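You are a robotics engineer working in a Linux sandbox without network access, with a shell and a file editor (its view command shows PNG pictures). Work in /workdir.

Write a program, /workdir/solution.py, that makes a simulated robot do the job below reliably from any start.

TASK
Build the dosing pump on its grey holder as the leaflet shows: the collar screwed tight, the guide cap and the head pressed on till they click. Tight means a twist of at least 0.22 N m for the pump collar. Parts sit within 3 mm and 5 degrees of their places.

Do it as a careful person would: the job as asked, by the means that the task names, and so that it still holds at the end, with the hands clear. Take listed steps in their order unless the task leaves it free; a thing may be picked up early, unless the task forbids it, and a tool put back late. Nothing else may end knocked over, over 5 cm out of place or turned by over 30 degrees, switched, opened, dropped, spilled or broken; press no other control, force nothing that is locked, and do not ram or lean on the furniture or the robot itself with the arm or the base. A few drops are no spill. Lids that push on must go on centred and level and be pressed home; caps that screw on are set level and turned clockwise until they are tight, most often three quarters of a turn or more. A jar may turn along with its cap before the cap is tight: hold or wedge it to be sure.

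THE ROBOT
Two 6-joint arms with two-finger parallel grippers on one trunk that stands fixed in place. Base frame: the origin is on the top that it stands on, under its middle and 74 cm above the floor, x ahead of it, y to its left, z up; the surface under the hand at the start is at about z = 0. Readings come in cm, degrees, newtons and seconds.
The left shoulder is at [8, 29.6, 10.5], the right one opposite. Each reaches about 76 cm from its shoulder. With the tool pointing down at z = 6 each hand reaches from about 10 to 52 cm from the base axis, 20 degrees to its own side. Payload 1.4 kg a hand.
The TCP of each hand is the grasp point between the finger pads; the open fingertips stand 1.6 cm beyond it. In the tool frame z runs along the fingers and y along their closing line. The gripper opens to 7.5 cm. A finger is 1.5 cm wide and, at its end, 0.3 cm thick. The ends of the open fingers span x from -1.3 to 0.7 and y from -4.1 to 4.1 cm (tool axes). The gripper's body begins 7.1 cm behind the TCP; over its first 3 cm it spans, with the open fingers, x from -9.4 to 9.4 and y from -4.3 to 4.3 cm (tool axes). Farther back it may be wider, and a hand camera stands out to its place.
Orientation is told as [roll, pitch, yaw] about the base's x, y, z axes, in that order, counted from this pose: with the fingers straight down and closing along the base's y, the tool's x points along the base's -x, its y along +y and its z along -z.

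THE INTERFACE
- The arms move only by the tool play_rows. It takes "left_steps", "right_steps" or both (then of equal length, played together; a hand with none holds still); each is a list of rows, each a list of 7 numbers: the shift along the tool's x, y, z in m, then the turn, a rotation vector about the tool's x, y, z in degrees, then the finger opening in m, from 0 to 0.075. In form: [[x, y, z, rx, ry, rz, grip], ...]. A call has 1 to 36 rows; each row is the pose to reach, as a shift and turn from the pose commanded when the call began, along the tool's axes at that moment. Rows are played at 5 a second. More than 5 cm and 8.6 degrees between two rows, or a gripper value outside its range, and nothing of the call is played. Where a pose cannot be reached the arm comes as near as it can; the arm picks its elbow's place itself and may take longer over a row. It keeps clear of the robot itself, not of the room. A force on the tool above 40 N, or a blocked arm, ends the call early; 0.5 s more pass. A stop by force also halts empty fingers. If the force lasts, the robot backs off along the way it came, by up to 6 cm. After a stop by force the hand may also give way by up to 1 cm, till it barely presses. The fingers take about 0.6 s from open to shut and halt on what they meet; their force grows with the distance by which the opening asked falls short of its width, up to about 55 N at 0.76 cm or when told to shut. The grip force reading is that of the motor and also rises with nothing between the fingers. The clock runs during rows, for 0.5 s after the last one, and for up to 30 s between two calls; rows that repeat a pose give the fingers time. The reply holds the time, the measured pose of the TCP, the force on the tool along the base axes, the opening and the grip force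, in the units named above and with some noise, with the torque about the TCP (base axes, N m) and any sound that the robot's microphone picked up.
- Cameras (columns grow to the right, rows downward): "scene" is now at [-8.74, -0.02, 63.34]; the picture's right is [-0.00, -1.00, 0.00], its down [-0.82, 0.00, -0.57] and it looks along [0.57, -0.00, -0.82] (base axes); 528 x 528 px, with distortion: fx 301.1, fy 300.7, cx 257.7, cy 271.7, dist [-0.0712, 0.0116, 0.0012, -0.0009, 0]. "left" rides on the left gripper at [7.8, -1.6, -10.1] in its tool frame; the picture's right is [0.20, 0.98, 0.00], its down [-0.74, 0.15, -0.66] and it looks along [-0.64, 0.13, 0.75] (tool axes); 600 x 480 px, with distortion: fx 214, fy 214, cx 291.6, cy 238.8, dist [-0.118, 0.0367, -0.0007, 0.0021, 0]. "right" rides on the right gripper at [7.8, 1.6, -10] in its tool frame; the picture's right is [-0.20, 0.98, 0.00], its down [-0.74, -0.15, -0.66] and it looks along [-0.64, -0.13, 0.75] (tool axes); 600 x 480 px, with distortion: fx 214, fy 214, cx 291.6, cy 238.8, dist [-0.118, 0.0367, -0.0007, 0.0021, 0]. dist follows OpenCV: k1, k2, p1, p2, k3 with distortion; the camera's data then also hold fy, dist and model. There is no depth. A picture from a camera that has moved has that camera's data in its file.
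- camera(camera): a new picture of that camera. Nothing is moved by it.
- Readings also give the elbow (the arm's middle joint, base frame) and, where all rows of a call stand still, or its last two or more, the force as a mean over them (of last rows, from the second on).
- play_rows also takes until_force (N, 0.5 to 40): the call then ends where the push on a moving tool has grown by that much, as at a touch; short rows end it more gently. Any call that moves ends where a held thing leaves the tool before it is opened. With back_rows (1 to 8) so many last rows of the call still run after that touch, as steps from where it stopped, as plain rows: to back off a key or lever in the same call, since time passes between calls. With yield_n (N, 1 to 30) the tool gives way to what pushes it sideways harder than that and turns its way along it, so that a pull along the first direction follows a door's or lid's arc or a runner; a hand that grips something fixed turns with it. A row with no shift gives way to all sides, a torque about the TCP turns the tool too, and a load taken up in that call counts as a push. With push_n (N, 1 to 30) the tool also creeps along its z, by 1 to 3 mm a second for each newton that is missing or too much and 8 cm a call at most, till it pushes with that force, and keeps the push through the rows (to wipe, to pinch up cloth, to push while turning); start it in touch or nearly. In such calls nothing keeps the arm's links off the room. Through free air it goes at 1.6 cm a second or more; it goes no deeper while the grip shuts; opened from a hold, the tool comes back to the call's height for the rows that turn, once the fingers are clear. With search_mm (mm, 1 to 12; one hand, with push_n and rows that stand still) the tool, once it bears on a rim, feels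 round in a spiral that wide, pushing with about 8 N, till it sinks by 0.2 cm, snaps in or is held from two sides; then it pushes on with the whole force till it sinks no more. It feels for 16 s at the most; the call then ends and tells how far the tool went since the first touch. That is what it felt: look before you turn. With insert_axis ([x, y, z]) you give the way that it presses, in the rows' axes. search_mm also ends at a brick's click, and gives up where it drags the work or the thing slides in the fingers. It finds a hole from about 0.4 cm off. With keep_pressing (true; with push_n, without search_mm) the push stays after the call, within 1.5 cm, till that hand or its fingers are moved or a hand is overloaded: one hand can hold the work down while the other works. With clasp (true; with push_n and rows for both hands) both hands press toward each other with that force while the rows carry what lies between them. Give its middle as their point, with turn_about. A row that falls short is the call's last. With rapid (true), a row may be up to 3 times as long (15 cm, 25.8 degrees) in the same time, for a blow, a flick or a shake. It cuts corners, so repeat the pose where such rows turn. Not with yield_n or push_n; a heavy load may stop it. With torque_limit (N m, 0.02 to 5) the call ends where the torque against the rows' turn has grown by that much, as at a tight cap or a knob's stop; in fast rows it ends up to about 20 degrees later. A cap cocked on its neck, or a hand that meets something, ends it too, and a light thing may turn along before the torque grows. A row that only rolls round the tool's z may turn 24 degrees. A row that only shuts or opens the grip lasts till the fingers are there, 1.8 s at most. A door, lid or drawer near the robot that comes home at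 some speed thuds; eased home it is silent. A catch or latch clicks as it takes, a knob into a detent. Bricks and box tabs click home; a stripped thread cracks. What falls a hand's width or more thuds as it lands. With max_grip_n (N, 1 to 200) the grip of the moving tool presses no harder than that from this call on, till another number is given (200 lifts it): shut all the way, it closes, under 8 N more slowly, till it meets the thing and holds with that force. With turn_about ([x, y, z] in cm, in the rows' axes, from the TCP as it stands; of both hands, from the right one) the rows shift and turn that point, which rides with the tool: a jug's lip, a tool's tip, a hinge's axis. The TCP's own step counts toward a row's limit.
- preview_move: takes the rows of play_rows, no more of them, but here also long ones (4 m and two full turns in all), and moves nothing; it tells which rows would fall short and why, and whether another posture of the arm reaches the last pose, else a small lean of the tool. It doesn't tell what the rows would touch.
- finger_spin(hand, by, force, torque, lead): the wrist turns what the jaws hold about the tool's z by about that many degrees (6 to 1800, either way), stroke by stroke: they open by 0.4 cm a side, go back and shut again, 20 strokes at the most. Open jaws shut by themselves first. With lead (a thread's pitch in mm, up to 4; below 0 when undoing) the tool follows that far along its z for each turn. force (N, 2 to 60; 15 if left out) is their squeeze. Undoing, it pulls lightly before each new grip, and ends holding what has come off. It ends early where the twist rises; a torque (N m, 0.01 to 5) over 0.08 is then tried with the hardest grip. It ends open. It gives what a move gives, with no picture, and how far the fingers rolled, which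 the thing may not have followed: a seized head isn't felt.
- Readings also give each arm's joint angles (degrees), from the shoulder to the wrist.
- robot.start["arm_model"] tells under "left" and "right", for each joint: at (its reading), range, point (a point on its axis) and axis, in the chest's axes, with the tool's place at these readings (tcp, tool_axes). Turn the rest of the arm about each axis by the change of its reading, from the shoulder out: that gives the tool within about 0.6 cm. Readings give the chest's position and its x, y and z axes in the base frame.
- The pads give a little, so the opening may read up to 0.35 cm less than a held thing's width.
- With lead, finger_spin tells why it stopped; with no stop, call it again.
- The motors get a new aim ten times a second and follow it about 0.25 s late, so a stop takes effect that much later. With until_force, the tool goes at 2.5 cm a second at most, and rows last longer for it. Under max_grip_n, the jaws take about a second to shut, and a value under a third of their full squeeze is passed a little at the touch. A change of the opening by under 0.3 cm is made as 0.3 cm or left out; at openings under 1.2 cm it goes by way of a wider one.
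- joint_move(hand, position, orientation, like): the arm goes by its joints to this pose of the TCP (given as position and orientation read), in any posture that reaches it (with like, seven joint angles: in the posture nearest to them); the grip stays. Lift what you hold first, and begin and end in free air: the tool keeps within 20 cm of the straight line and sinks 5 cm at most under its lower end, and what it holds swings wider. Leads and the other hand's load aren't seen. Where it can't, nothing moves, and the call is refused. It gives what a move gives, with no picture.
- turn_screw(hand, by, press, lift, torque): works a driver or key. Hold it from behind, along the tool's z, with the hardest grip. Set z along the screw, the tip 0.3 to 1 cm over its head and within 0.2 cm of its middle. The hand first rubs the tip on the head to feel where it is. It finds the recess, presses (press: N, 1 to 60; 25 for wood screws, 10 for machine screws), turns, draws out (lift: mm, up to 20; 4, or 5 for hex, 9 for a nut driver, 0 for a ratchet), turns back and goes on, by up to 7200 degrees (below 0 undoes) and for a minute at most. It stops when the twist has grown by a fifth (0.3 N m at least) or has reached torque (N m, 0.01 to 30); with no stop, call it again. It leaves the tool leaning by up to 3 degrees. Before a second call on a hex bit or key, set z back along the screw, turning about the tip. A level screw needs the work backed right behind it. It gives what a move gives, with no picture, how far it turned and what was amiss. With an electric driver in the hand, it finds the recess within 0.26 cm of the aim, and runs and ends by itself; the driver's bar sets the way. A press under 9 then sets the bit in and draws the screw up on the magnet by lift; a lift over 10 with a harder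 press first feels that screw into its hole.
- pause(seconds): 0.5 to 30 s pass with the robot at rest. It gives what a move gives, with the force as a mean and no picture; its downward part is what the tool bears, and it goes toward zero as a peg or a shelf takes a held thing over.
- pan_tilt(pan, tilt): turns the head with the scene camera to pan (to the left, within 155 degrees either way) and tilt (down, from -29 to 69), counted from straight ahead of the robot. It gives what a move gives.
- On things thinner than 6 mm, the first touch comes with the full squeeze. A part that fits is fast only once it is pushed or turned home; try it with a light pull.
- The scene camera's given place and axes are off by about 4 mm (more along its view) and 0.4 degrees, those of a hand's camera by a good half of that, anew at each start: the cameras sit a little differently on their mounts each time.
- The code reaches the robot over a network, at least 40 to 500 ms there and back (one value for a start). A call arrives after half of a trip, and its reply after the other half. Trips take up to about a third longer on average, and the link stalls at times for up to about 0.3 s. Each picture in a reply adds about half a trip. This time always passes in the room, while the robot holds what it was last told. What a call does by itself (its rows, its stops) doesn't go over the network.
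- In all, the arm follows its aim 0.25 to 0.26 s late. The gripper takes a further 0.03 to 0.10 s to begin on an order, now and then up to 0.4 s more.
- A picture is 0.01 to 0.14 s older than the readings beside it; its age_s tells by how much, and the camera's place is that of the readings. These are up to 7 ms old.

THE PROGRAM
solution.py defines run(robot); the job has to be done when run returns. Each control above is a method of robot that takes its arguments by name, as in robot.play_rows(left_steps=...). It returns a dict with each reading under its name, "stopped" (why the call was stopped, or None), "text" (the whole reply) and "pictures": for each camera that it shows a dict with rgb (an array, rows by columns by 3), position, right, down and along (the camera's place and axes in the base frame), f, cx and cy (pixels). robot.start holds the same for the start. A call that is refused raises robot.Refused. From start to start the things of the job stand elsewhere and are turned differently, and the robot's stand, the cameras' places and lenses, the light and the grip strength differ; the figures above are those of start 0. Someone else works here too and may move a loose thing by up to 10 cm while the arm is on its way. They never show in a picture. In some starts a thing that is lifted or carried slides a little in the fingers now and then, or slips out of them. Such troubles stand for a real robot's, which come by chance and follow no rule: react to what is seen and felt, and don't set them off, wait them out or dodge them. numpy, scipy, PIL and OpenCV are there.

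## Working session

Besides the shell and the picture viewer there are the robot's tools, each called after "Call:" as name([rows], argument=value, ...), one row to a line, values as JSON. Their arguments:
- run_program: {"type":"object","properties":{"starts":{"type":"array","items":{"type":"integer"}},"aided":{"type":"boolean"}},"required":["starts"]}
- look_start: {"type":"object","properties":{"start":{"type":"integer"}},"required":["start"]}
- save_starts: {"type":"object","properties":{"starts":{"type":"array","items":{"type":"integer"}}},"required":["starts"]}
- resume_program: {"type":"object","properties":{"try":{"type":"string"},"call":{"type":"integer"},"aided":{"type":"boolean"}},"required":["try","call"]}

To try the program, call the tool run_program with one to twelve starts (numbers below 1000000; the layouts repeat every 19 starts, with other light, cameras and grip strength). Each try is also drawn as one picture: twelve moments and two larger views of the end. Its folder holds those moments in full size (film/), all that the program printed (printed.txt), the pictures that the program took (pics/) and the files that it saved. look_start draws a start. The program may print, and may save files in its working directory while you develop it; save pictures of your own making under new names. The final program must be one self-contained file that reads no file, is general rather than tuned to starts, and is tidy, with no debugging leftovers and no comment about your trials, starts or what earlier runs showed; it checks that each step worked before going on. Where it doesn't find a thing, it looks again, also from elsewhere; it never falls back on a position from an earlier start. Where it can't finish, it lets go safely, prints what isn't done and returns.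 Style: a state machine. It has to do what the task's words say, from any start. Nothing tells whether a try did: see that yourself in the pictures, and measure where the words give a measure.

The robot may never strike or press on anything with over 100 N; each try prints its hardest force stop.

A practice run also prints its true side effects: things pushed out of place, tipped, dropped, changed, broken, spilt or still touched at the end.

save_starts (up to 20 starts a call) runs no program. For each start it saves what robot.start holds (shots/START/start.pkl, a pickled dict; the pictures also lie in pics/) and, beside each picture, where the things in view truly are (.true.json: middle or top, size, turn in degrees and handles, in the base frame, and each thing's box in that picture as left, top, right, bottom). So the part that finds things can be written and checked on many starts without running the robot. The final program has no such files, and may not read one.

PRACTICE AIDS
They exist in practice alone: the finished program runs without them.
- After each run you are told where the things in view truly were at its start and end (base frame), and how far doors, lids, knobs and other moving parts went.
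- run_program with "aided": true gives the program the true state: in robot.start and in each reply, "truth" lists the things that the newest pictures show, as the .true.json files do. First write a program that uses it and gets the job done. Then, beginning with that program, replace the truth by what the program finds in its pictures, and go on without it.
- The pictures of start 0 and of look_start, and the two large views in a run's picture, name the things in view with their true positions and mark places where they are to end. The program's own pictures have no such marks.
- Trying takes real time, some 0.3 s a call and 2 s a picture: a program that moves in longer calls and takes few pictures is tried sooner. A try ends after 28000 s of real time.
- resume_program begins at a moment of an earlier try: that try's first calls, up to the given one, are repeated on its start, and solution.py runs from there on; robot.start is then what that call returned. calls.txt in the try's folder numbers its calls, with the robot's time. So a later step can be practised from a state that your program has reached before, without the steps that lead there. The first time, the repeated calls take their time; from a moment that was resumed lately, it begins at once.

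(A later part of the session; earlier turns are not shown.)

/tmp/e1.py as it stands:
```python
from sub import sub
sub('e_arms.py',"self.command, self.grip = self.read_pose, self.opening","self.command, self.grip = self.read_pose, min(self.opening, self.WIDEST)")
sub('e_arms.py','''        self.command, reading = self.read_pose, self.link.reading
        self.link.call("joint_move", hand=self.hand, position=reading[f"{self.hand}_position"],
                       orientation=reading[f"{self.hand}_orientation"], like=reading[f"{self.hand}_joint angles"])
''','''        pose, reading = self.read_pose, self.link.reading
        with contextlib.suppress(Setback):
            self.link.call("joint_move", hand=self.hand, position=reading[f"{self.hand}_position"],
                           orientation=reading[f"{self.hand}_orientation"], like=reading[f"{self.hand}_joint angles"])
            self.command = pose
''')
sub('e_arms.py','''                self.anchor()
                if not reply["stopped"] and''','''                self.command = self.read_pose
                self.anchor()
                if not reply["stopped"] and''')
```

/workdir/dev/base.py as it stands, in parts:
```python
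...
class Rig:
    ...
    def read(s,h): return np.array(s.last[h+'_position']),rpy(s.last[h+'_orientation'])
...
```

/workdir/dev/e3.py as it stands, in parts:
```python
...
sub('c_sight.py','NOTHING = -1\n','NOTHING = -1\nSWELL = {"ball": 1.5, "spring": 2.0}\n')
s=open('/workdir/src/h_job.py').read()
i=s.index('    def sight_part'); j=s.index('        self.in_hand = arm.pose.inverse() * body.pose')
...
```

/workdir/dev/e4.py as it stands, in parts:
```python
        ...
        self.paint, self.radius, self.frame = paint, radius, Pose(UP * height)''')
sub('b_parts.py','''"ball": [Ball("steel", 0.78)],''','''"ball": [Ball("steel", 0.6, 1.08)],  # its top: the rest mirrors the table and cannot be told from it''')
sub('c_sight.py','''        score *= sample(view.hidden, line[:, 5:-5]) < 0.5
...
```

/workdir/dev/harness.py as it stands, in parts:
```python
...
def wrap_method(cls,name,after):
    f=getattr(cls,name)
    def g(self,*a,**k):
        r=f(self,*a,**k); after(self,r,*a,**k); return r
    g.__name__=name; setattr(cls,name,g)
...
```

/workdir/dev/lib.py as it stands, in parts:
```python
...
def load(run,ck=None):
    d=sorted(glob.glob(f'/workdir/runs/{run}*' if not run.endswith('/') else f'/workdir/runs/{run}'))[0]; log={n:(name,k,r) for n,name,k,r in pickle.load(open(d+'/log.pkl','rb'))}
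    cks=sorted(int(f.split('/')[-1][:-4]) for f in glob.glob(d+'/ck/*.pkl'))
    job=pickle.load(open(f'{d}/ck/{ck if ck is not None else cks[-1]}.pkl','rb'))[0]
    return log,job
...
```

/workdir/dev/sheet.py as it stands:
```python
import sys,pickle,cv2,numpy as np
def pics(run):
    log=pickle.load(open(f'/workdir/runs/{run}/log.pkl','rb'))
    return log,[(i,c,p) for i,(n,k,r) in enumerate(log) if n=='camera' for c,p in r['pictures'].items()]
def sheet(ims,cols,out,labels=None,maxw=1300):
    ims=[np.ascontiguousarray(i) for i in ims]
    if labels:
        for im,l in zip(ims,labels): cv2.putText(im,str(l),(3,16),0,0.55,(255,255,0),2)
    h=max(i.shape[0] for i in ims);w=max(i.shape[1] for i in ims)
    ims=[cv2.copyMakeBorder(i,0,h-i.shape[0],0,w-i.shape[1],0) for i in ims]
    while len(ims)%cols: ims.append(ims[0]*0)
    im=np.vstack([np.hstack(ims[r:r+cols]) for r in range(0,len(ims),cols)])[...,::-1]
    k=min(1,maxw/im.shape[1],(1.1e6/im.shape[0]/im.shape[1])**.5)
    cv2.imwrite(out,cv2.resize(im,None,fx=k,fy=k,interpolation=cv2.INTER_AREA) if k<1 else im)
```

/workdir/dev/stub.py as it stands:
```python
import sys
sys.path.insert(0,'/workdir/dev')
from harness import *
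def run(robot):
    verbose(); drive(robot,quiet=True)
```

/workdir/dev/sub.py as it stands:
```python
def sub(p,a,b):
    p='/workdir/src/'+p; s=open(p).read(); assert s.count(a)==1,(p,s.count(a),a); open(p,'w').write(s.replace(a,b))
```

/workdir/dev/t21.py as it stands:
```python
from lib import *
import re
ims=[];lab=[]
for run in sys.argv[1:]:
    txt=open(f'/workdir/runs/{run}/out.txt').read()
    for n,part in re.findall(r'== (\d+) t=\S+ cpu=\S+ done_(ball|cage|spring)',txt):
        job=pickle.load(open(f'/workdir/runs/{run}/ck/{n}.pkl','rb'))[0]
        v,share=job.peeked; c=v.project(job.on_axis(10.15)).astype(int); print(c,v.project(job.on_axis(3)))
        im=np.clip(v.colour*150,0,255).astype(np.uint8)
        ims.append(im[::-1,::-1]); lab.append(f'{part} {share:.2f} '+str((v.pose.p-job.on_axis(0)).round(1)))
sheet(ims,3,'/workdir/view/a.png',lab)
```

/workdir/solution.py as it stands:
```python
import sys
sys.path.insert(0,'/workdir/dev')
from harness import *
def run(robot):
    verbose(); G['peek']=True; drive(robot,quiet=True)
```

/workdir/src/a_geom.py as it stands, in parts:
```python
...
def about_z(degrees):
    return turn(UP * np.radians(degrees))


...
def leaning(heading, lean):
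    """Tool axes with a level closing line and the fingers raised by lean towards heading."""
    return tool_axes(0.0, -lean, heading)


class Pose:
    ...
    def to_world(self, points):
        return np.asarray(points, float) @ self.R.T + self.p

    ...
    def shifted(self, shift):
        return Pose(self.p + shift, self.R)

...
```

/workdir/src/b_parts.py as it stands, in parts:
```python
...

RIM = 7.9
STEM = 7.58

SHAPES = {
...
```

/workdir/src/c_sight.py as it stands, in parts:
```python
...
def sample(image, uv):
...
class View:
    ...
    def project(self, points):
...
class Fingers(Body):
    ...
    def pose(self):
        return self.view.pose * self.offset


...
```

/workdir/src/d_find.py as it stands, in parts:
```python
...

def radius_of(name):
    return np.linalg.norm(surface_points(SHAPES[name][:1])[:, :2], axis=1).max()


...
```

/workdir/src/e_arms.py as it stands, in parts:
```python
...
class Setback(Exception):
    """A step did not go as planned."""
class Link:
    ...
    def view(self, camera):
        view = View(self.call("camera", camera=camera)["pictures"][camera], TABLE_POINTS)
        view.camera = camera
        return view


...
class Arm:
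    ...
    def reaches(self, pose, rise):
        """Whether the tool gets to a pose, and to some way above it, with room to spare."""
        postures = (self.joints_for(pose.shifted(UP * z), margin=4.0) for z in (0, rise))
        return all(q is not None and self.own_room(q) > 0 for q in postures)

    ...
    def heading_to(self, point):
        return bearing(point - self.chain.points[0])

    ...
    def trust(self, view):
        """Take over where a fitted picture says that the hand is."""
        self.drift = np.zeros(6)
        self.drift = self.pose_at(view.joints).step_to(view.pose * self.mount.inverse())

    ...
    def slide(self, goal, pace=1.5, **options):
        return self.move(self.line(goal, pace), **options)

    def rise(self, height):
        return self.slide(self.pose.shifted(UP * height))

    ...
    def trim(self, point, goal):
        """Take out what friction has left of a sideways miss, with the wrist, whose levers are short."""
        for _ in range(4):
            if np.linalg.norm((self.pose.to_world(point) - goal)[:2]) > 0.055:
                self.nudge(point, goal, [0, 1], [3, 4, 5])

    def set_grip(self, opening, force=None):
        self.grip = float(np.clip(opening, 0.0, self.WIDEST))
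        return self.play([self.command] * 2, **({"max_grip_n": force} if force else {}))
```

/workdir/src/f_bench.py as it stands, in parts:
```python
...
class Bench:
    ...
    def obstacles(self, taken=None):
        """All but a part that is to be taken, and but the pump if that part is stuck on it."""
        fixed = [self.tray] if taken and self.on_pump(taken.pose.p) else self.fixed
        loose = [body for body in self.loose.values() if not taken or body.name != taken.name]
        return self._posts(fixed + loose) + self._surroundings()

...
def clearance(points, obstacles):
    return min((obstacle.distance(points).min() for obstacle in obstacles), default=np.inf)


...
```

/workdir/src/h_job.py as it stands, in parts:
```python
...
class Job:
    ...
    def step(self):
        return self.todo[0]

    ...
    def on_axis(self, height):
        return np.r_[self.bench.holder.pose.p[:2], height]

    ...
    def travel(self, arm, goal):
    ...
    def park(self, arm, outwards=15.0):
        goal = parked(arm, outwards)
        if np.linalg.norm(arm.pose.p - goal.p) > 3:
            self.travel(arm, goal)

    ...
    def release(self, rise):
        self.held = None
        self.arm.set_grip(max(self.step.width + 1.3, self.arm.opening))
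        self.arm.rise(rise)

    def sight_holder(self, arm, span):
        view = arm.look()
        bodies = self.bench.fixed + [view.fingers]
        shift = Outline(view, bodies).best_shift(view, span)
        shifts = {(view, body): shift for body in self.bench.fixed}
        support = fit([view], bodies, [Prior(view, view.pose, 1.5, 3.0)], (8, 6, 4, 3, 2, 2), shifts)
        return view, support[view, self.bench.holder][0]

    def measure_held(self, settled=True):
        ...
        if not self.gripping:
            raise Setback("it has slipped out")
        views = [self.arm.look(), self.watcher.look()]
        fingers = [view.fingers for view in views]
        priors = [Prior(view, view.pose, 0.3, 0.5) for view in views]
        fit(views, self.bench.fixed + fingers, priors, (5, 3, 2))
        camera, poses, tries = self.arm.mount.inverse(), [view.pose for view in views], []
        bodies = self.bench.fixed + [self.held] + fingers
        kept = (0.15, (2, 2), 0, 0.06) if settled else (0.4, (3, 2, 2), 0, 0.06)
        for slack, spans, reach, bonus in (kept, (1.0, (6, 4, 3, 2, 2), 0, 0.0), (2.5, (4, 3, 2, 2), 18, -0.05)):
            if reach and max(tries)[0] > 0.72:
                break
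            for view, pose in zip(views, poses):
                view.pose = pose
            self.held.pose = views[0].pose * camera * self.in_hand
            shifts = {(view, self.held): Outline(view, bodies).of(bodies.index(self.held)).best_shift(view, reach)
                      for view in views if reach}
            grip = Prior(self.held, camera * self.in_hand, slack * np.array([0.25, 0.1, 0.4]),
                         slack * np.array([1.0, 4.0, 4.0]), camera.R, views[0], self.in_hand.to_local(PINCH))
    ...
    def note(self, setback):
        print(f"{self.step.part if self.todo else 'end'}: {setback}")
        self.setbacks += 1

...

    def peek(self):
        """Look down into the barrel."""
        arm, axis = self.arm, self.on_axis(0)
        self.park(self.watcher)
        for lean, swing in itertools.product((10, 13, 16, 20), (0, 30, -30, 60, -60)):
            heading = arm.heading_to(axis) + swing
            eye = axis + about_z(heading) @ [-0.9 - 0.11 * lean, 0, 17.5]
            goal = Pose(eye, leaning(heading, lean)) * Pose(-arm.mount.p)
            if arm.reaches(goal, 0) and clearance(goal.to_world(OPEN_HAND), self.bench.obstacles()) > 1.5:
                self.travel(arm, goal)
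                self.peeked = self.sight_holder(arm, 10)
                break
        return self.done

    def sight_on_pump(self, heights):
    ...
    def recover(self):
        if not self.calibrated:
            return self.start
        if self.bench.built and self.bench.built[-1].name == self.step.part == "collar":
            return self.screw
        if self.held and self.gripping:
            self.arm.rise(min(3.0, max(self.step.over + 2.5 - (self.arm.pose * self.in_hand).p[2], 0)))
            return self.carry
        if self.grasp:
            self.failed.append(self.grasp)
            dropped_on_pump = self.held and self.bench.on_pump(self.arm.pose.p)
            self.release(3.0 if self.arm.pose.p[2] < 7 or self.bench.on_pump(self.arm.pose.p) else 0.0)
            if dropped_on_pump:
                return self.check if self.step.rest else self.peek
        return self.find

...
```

```bash
cd /workdir/dev && PYTHONPATH=. python /tmp/e1.py && grep -n "def anchor" -A9 ../src/e_arms.py && python t21.py 026_start20 026_start21 026_start28; ls ../runs/026_start21/ck | sort -n | tr '\n' ' '
```

```text
173:    def anchor(self):
174-        """Command the pose that is read. Rows count from the command, which a stop leaves unknown."""
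175-        pose, reading = self.read_pose, self.link.reading
176-        with contextlib.suppress(Setback):
177-            self.link.call("joint_move", hand=self.hand, position=reading[f"{self.hand}_position"],
178-                           orientation=reading[f"{self.hand}_orientation"], like=reading[f"{self.hand}_joint angles"])
179-            self.command = pose
180-
181-    def play(self, aims, **options):
182-        """Play rows through the aims, which are poses as the robot reads them."""
[276  86] [289.41  47.91]
[284  71] [294.83  34.69]
[297  79] [291.57  43.47]
[296  83] [298.88  46.93]
[297  88] [290.6   50.21]
[290  95] [295.8   52.79]
[300  94] [294.08  54.66]
[290  93] [295.13  49.  ]
[301  91] [293.84  52.44]
0.pkl 6.pkl 7.pkl 28.pkl 29.pkl 30.pkl 41.pkl 43.pkl 58.pkl 62.pkl 64.pkl 66.pkl 70.pkl 71.pkl 81.pkl 84.pkl 93.pkl 102.pkl 104.pkl 106.pkl 109.pkl 111.pkl 112.pkl 121.pkl 124.pkl 142.pkl 149.pkl 151.pkl 154.pkl 156.pkl 157.pkl 167.pkl 169.pkl 180.pkl 187.pkl 189.pkl 192.pkl 194.pkl 195.pkl 204.pkl 206.pkl 231.pkl 237.pkl 239.pkl 242.pkl 245.pkl 246.pkl 255.pkl 258.pkl 269.pkl 275.pkl 277.pkl 279.pkl 281.pkl 290.pkl 293.pkl 306.pkl 312.pkl 314.pkl 316.pkl 319.pkl 320.pkl 329.pkl 331.pkl 347.pkl 353.pkl 355.pkl 357.pkl 365.pkl 372.pkl 380.pkl 387.pkl 395.pkl 410.pkl 413.pkl 417.pkl 418.pkl 427.pkl 429.pkl 444.pkl 453.pkl 462.pkl 464.pkl 466.pkl 469.pkl 470.pkl 479.pkl 481.pkl 491.pkl 501.pkl 512.pkl 514.pkl 516.pkl 
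```

View /workdir/view/a.png

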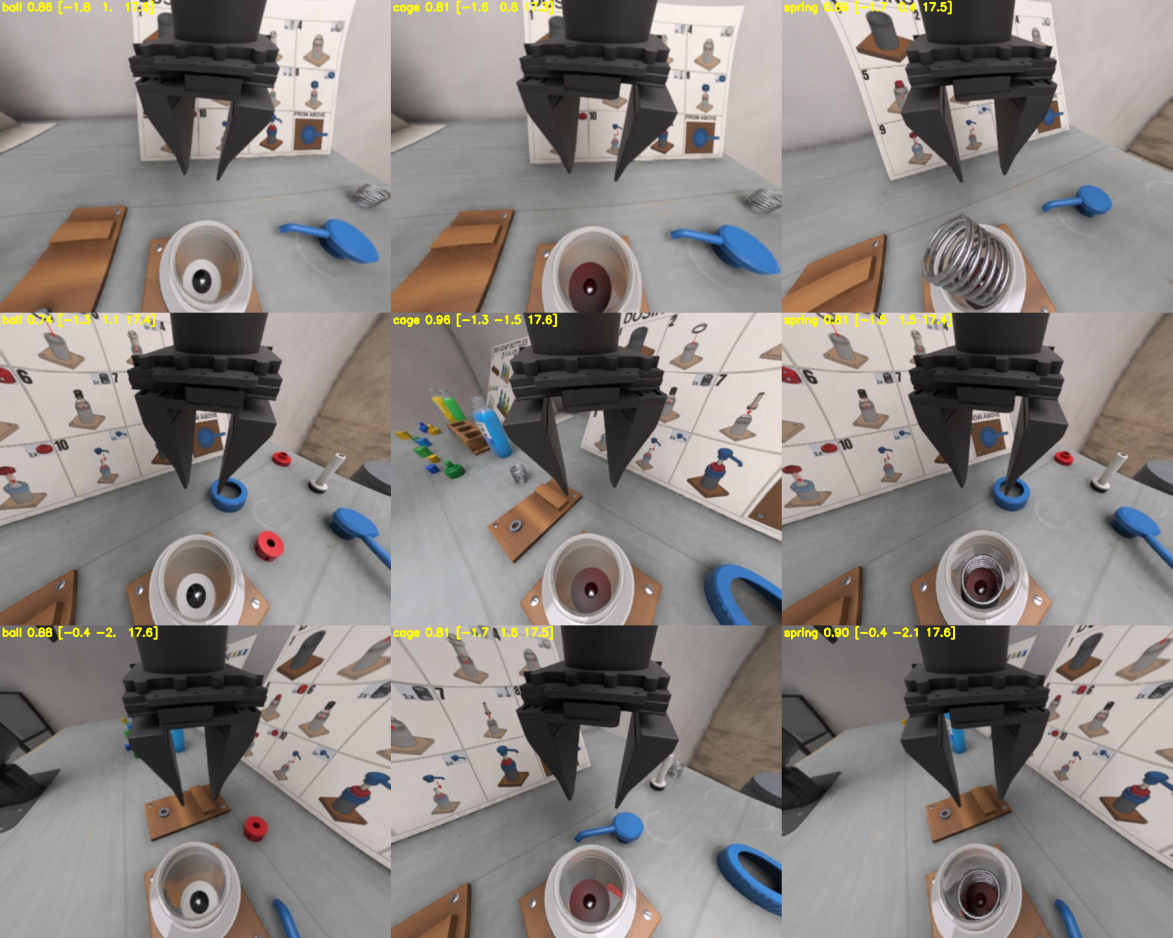

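```bash
cd /workdir/dev && cat > t26.py <<'EOF'
from lib import *
import re
ims=[];lab=[]
P={}
for run in sys.argv[1:]:
    txt=open(f'/workdir/runs/{run}/out.txt').read()
    L=re.findall(r'== (\d+) t=\S+ cpu=\S+ (find_ball|done_ball|done_cage|done_spring)',txt)
    seen=set()
    for n,part in L:
        if part in seen: continue
        seen.add(part)
        job=pickle.load(open(f'/workdir/runs/{run}/ck/{n}.pkl','rb'))[0]
        v,share=job.peeked; c=v.project(job.on_axis(7)).astype(int)
        im=np.clip(v.colour*150,0,255).astype(np.uint8)
        im=cv2.resize(im[0:170,c[0]-85:c[0]+85],None,fx=2,fy=2,interpolation=cv2.INTER_CUBIC)
        for z,r,col in((3.5,.8,(0,255,0)),(4.6,1.48,(255,0,255)),(7.6,1.25,(0,255,255)),(10.15,1.7,(255,255,0))):
            a=np.linspace(0,6.28,24); uv=v.project(job.on_axis(z)+np.c_[r*np.cos(a),r*np.sin(a),0*a])
            for p in (uv-[c[0]-85,0]+.5)*2-.5: cv2.circle(im,tuple(p.astype(int)),1,col,-1)
        ims.append(im[::-1,::-1]); lab.append(part)
sheet(ims,4,'/workdir/view/a.png',lab)
EOF
python t26.py 026_start20 026_start21 026_start28; grep -n "ball\|spring\|cage" ../runs/026_start21/printed.txt | head
```

```text
(no output)
```

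View /workdir/view/a.png

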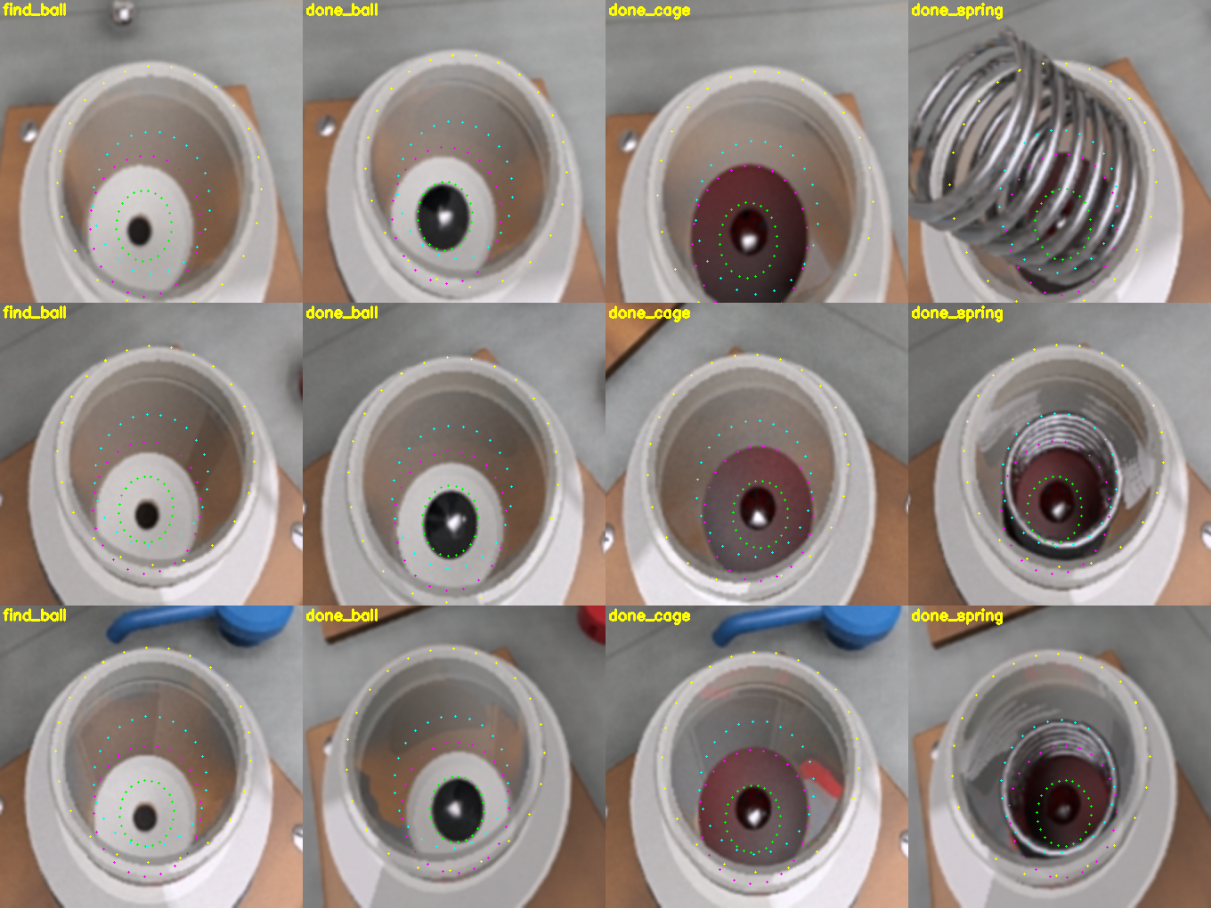

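```bash
cd /workdir/dev && cat > t27.py <<'EOF'
from lib import *
import re
def circles(view,axis,height,radii):
    a=np.linspace(0,2*np.pi,72,endpoint=False)
    return sample(view.colour,view.project(np.r_[axis[:2],height]+np.reshape(radii,(-1,1,1))*np.c_[np.cos(a),np.sin(a),0*a]))
for run in sorted(glob.glob('/workdir/runs/02[6-9]*')+glob.glob('/workdir/runs/0[3-9]*')):
    txt=open(f'{run}/out.txt').read()
    L=re.findall(r'== (\d+) t=\S+ cpu=\S+ (find_ball|done_ball|done_cage|done_spring)',txt)
    seen=set()
    for n,part in L:
        if part in seen: continue
        seen.add(part)
        job=pickle.load(open(f'{run}/ck/{n}.pkl','rb'))[0]
        if not hasattr(job,'peeked'): continue
        v,share=job.peeked; ax=job.on_axis(0)
        rim=circles(v,ax,10.15,[1.69])[0].mean(-1); W=np.median(rim)
        ball=np.median(circles(v,ax,3.5,[.55]).mean(-1))/W
        c=circles(v,ax,4.6,[1.0])[0]; cage=np.median(c.mean(-1))/W; red=np.median((c[:,0]-c[:,1])/c.mean(-1))
        p=circles(v,ax,7.6,np.arange(.85,1.56,.05)).mean(-1)/W
        ridge=np.median(p.max(0)-np.maximum(p[0],p[-1]))
        ridge2=np.median(np.minimum(np.maximum.accumulate(p)[::-1][::-1]*0+p-np.minimum.accumulate(p),p-np.minimum.accumulate(p[::-1])[::-1]).max(0))
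        even=np.abs(rim-np.roll(rim,1)).mean()/W
        print(run[-11:],f'{part:12} W {W:.2f} ball {ball:.2f} cage {cage:.2f} red {red:.2f} ridge {ridge:.2f} {ridge2:.2f} even {even:.3f} low {np.percentile(rim,5)/W:.2f}')
EOF
python t27.py
```

```text
026_start20 find_ball    W 1.27 ball 1.01 cage 1.00 red 0.02 ridge 0.00 0.00 even 0.020 low 0.79
026_start20 done_ball    W 1.27 ball 0.20 cage 1.00 red 0.02 ridge 0.00 0.01 even 0.016 low 0.82
026_start20 done_cage    W 1.26 ball 0.25 cage 0.30 red 0.57 ridge 0.01 0.01 even 0.034 low 0.25
026_start20 done_spring  W 1.02 ball 0.58 cage 0.68 red 0.03 ridge 0.07 0.38 even 0.066 low 0.44
026_start21 find_ball    W 1.10 ball 1.16 cage 1.14 red 0.02 ridge 0.00 0.01 even 0.032 low 0.76
026_start21 done_ball    W 1.22 ball 0.19 cage 1.01 red 0.02 ridge 0.00 0.01 even 0.026 low 0.91
026_start21 done_cage    W 1.20 ball 0.40 cage 0.45 red 0.35 ridge 0.01 0.02 even 0.029 low 0.76
026_start21 done_spring  W 1.08 ball 0.31 cage 0.40 red 0.60 ridge 0.27 0.49 even 0.030 low 0.76
026_start22 find_ball    W 1.32 ball 1.08 cage 1.07 red 0.02 ridge 0.00 0.00 even 0.021 low 0.93
026_start28 find_ball    W 1.13 ball 1.15 cage 1.14 red 0.02 ridge 0.00 0.01 even 0.028 low 0.84
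026_start28 done_ball    W 1.12 ball 0.18 cage 1.03 red 0.02 ridge 0.00 0.01 even 0.027 low 0.85
026_start28 done_cage    W 1.13 ball 0.48 cage 0.49 red 0.33 ridge 0.00 0.01 even 0.029 low 0.82
026_start28 done_spring  W 1.12 ball 0.15 cage 0.26 red 0.65 ridge 0.15 0.36 even 0.029 low 0.86
```

```bash
cd /workdir/dev && cat > /tmp/e2.py <<'EOF'
from sub import sub
sub('h_job.py','''    def peek(self):
        """Look down into the barrel."""
        arm, axis = self.arm, self.on_axis(0)
        self.park(self.watcher)
        for lean, swing in itertools.product((10, 13, 16, 20), (0, 30, -30, 60, -60)):
            heading = arm.heading_to(axis) + swing
            eye = axis + about_z(heading) @ [-0.9 - 0.11 * lean, 0, 17.5]
            goal = Pose(eye, leaning(heading, lean)) * Pose(-arm.mount.p)
            if arm.reaches(goal, 0) and clearance(goal.to_world(OPEN_HAND), self.bench.obstacles()) > 1.5:
                self.travel(arm, goal)
                self.peeked = self.sight_holder(arm, 10)
                break
        return self.done
''','''    def sight_barrel(self):
        """Look down into the barrel and tell what lies uppermost in it."""
        axis, arms = self.on_axis(0), (self.arm, self.watcher)
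        for arm, lean, swing in itertools.product(arms, (10, 13, 16, 20), (0, 30, -30, 60, -60)):
            heading = arm.heading_to(axis) + swing
            eye = axis + about_z(heading) @ [-0.9 - 0.11 * lean, 0, 17.5]
            goal = Pose(eye, leaning(heading, lean)) * Pose(-arm.mount.p)
            if arm.reaches(goal, 0) and clearance(goal.to_world(OPEN_HAND), self.bench.obstacles()) > 1.5:
                self.park(arms[arm is self.arm])
                self.travel(arm, goal)
                return uppermost(self.sight_holder(arm, 10)[0], axis)
        raise Setback("no camera gets over the barrel")

    def peek(self):
        seen = self.sight_barrel()
        if seen == "blocked":
            self.note("it is caught on the barrel's rim")
            return self.centre
        if seen != self.step.part:
            raise Setback("it is not in the barrel")
        return self.done

    def centre(self):
        """Bring the fingers together over the barrel's mouth, from two sides, so that what is caught there falls in."""
        arm, mouth = self.arm, Pose(self.on_axis(MOUTH + 0.35 - self.step.tip))
        for swing in (-45, 45):
            goal = self.grasp._replace(heading=arm.heading_to(mouth.p) + swing, lean=SCREW_LEAN).pose(self.step, mouth)
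            arm.grip = Arm.WIDEST
            self.travel(arm, goal.shifted(4 * UP))
            arm.trust(self.sight_holder(arm, 6)[0])
            arm.slide(goal, 0.8)
            arm.trim(np.zeros(3), goal.p)
            arm.set_grip(self.step.width + 0.15, 5)
            arm.set_grip(Arm.WIDEST)
            arm.rise(4.0)
        return self.peek
''')
sub('d_find.py','''def radius_of(name):''','''def uppermost(view, axis):
    """What a view down the barrel shows last put into it, by the colours along some circles."""
    def circles(height, radii):
        angle = np.linspace(0, 2 * np.pi, 72, endpoint=False)
        around = np.reshape(radii, (-1, 1, 1)) * np.c_[np.cos(angle), np.sin(angle), 0 * angle]
        return sample(view.colour, view.project(axis + height * UP + around))

    def red_share(colour):
        return np.mean(colour[..., 0] - colour[..., 1] > 0.17 * colour.mean(-1))

    rim = circles(MOUTH, 1.69)
    white, cage = np.median(rim), red_share(circles(4.6, 1.0)) > 0.6
    across = circles(7.6, np.arange(0.85, 1.56, 0.05)).mean(-1) / white
    valleys = np.maximum(np.minimum.accumulate(across), np.minimum.accumulate(across[::-1])[::-1])
    coils = np.median((across - valleys).max(0)) > 0.12
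    if red_share(rim) > 0.15 or coils and not cage:
        return "blocked"
    if cage:
        return "spring" if coils else "cage"
    return "ball" if np.median(circles(3.5, 0.55)) < 0.6 * white else "nothing"


def radius_of(name):''')
sub('b_parts.py','''RIM = 7.9
''','''RIM = 7.9
MOUTH = 10.15
''')
sub('h_job.py','''        kept = (0.15, (2, 2), 0, 0.06) if settled else (0.4, (3, 2, 2), 0, 0.06)
        for slack, spans, reach, bonus in (kept, (1.0, (6, 4, 3, 2, 2), 0, 0.0), (2.5, (4, 3, 2, 2), 18, -0.05)):
''','''        guesses = [(0.15, (2, 2), 0, 0.06) if settled else (0.4, (3, 2, 2), 0, 0.06),
                   (1.0, (6, 4, 3, 2, 2), 0, 0.0), (2.5, (4, 3, 2, 2), 18, -0.05)]
        for slack, spans, reach, bonus in [(0.01, (2,), 0, 0)] if self.held.name == "ball" else guesses:
''')
sub('h_job.py','''            self.release(3.0 if self.arm.pose.p[2] < 7''','''            self.release(3.0 if self.arm.pose.p[2] < 7''')
EOF
PYTHONPATH=. python /tmp/e2.py && cat > t27.py <<'EOF'
from lib import *
import re
for run in sorted(glob.glob('/workdir/runs/026*')):
    txt=open(f'{run}/out.txt').read()
    for n,part in re.findall(r'== (\d+) t=\S+ cpu=\S+ (find_ball|done_ball|done_cage|done_spring)',txt):
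        job=pickle.load(open(f'{run}/ck/{n}.pkl','rb'))[0]
        print(run[-11:],part,uppermost(job.peeked[0],job.on_axis(0)))
EOF
python t27.py; cat t7.py; cat t16.py
```

```text
026_start20 find_ball nothing
026_start20 done_ball ball
026_start20 done_cage cage
026_start20 done_spring blocked
026_start21 find_ball nothing
026_start21 done_ball ball
026_start21 done_cage cage
026_start21 done_spring spring
026_start22 find_ball nothing
026_start22 find_ball nothing
026_start22 find_ball nothing
026_start22 find_ball nothing
026_start22 find_ball nothing
026_start22 find_ball nothing
026_start22 find_ball nothing
026_start22 find_ball nothing
026_start22 find_ball nothing
026_start28 find_ball nothing
026_start28 done_ball ball
026_start28 done_cage cage
026_start28 done_spring spring
from lib import *
import time
IM=[]
for s in [int(a) for a in sys.argv[1:]] or [0,1,3,6,7,10,13,14,15,16,17,18]:
    log,job=load(f'022_start{s}/'); job.refuted=[]; b=job.bench; b.leaflet=find_leaflet(job_at(log,job,7)); B=true_bodies(truth_of_start(s).values())
    t=time.time(); G=[job.foreground(job_at(log,job,n)) for n in [7,10,12,14,16,20,22,24,26]]; seen=[]; o=[]
    for n in COLOURED+PLAIN:
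        if n==PLAIN[0]: b.strangers=[Post(c,h,r) for c,r,h in [g.close_strangers() for g in G][0]]
        spots,free=b.places(SHAPES[n][0].radius if n=='ball' else SHAPES[n][0].a[:,0].max(),seen); d=np.linalg.norm((spots-B[n].pose.p)[...,:2],axis=-1); r=[]
        for g in ([G[:1]] if n not in("barrel","spring","ball") else [G[:1],G]):
            x=locate(g,n,spots,free&(d<2)); y=locate(g,n,spots,free&(d>3)) if n in PLAIN else Sighting(0,0); r.append(f"{x.score*100:2.0f}/{y.score*100:2.0f}"+(str(y.body.pose.p[:2].round().astype(int)) if y.score>x.score-.1 else "") if n in PLAIN else f'{x.score*100:2.0f}')
        o.append(n[:3]+' '+' '.join(r)); 
        if x.body:
            seen.append(x.body)
            for g in G: g.close(x.body)
    print(f'{s:2}',' '.join(o),f'{time.time()-t:.0f}s',flush=True)
from lib import *
import time
Step.__new__.__defaults__=(0,0,0,0)
log,job=load('023_start1/',337); job.failed=[]
for a in job.arms:
    print('park room',a.own_room(a.q),[round(a.own_room(a.joints_for(Pose(a.chain.points[0]*[1,1,0]+about_z(0)@[r,0,19],leaning(0,l)))),1) for i,r,l in LOOKOUTS])
    for swing, lean in itertools.product((0, 30, -30, 60, -60), (12, 16, 20)):
        heading = a.heading_to(job.on_axis(0)) + swing
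        goal = Pose(job.on_axis(21.5) - about_z(heading) @ [0.17 * lean, 0, 0], leaning(heading, lean)) * Pose(-a.mount.p)
        if a.reaches(goal,0): print(swing,lean,goal.p,end='; ')
    print()
job.bench.built=[]
for s in range(19):
    B=true_bodies(truth_of_start(s).values()); T=truth_of_start(s); o=[]; t=time.time()
    tr=np.array(T['blue dish soap bottle']['centre'])*[1,1,0]-[8,35,0]; job.bench.holder.pose=Pose(tr); job.bench.tray.pose=Pose(tr+[3,12.55,0])
    L=[x for x in json.load(open(f'/workdir/shots/{s}/pics/000_scene.true.json'))['things'] if x['name']=='leaflet' and x['centre'][1]<40][0]; job.bench.leaflet.pose=Pose([L['centre'][0]-9.65,L['centre'][1],0])
    job.bench.strangers=[Post(x['centre'],x['foot_top_z'][1]+.5,max(x['size'][:2])/2+.3) for n,x in T.items() if n not in TN and n!='leaflet']
    job.bench.loose=dict(B); job.bench.built=[]
    for k,st in enumerate(STEPS):
        job.todo=STEPS[k:]
        if st.part not in B: continue
        b=B[st.part]; g=job.direct_grasp(b)
        if g:
            room=clearance(g.pose(st,b.pose.p).to_world(hand_points(g.opening)),job.bench.obstacles(st.part))
        o.append(f"{g.arm.hand[0]}{g.heading-g.arm.heading_to(b.pose.p):.0f}/{g.lean}"+(f"({room:.1f},{g.opening-st.width:.1f})" if room<1.2 or g.opening<min(7.5,st.width+2) else '') if g else 'NONE'); del job.bench.loose[st.part]
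        if st.rest: job.bench.built.append(Body(st.part,Pose(job.on_axis(st.rest))))
    print(s,*o,f'{time.time()-t:.0f}s')
```

```bash
cd /workdir/dev && sed -i 's/SHAPES\[n\]\[0\].radius if n==.ball. else SHAPES\[n\]\[0\].a\[:,0\].max()/radius_of(n)/' t7.py && (OMP_NUM_THREADS=1 python t7.py 0 1 3 6 7 10 > /tmp/a.txt & OMP_NUM_THREADS=1 python t7.py 13 14 15 16 17 18 > /tmp/b.txt; wait; cat /tmp/a.txt /tmp/b.txt | sed 's/col.*bar/bar/')
```

```text
Traceback (most recent call last):
  File "/workdir/dev/t7.py", line 5, in <module>
    log,job=load(f'022_start{s}/'); job.refuted=[]; b=job.bench; b.leaflet=find_leaflet(job_at(log,job,7)); B=true_bodies(truth_of_start(s).values())
            ~~~~^^^^^^^^^^^^^^^^^^
  File "/workdir/dev/lib.py", line 68, in load
    job=pickle.load(open(f'{d}/ck/{ck if ck is not None else cks[-1]}.pkl','rb'))[0]
        ~~~~~~~~~~~^^^^^^^^^^^^^^^^^^^^^^^^^^^^^^^^^^^^^^^^^^^^^^^^^^^^^^^^^^^^^^
TypeError: Step.__new__() missing 1 required positional argument: 'rest'
Traceback (most recent call last):
  File "/workdir/dev/t7.py", line 5, in <module>
    log,job=load(f'022_start{s}/'); job.refuted=[]; b=job.bench; b.leaflet=find_leaflet(job_at(log,job,7)); B=true_bodies(truth_of_start(s).values())
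            ~~~~^^^^^^^^^^^^^^^^^^
  File "/workdir/dev/lib.py", line 68, in load
    job=pickle.load(open(f'{d}/ck/{ck if ck is not None else cks[-1]}.pkl','rb'))[0]
        ~~~~~~~~~~~^^^^^^^^^^^^^^^^^^^^^^^^^^^^^^^^^^^^^^^^^^^^^^^^^^^^^^^^^^^^^^
TypeError: Step.__new__() missing 1 required positional argument: 'rest'
```

```bash
cd /workdir/dev && sed -i 's/^IM=\[\]/Step.__new__.__defaults__=(0,0,0,0)/' t7.py && (OMP_NUM_THREADS=1 python t7.py 0 1 3 6 7 10 > /tmp/a.txt & OMP_NUM_THREADS=1 python t7.py 13 14 15 16 17 18 > /tmp/b.txt; wait; cat /tmp/a.txt /tmp/b.txt | sed 's/col.*bar/bar/')
```

```text
 0 bar 80/73[33 11] 73/36 gas 89/57 spr 75/74[33  7] 66/54 bal 76/56 56/53[35 40] 20s
 1 bar 98/65 76/32 gas 79/64 spr 73/48 67/50 bal  0/50[38 10] 64/54[43 14] 20s
 3 bar 66/66[29  7] 63/40 gas 86/62 spr 73/61 59/53[ 16 -41] bal 62/56[ 34 -22] 65/45 18s
 6 bar 75/76[34  6] 77/37 gas 88/47 spr 75/51 64/53 bal 81/56 65/51 19s
 7 bar 91/58 78/34 gas 86/46 spr 76/64 68/55 bal 78/48 70/40 20s
10 bar 49/64[34 12] 54/33 gas 87/50 spr 76/52 75/57 bal 82/46 75/41 19s
13 bar 56/77[33 11] 57/37 gas 86/52 spr 82/45 68/54 bal 59/54[29 -1] 53/50[52  6] 20s
14 bar 79/73[33 11] 78/33 gas 87/56 spr 84/61 72/54 bal 76/46 72/50 19s
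15 bar 29/72[34 11] 31/33[39 12] gas 86/48 spr 80/66 72/54 bal 73/53 72/46 18s
16 bar 69/66[33  7] 72/33 gas 87/47 spr 82/51 72/54 bal 78/57 70/47 19s
17 bar 92/61 86/34 gas 85/52 spr 79/54 59/48 bal 73/53 67/45 19s
18 bar 81/69 67/33 gas 81/58 spr 77/56 63/58[ 14 -38] bal 85/55 72/51 20s
```

```bash
cd /workdir/dev && sed -i "/G.get('peek')/d" harness.py && cat >> harness.py <<'EOF'
    wrap_method(J,'sight_barrel',lambda s,r:print('  inside',r))
EOF
cp stub.py ../solution.py
```

```text
(no output)
```

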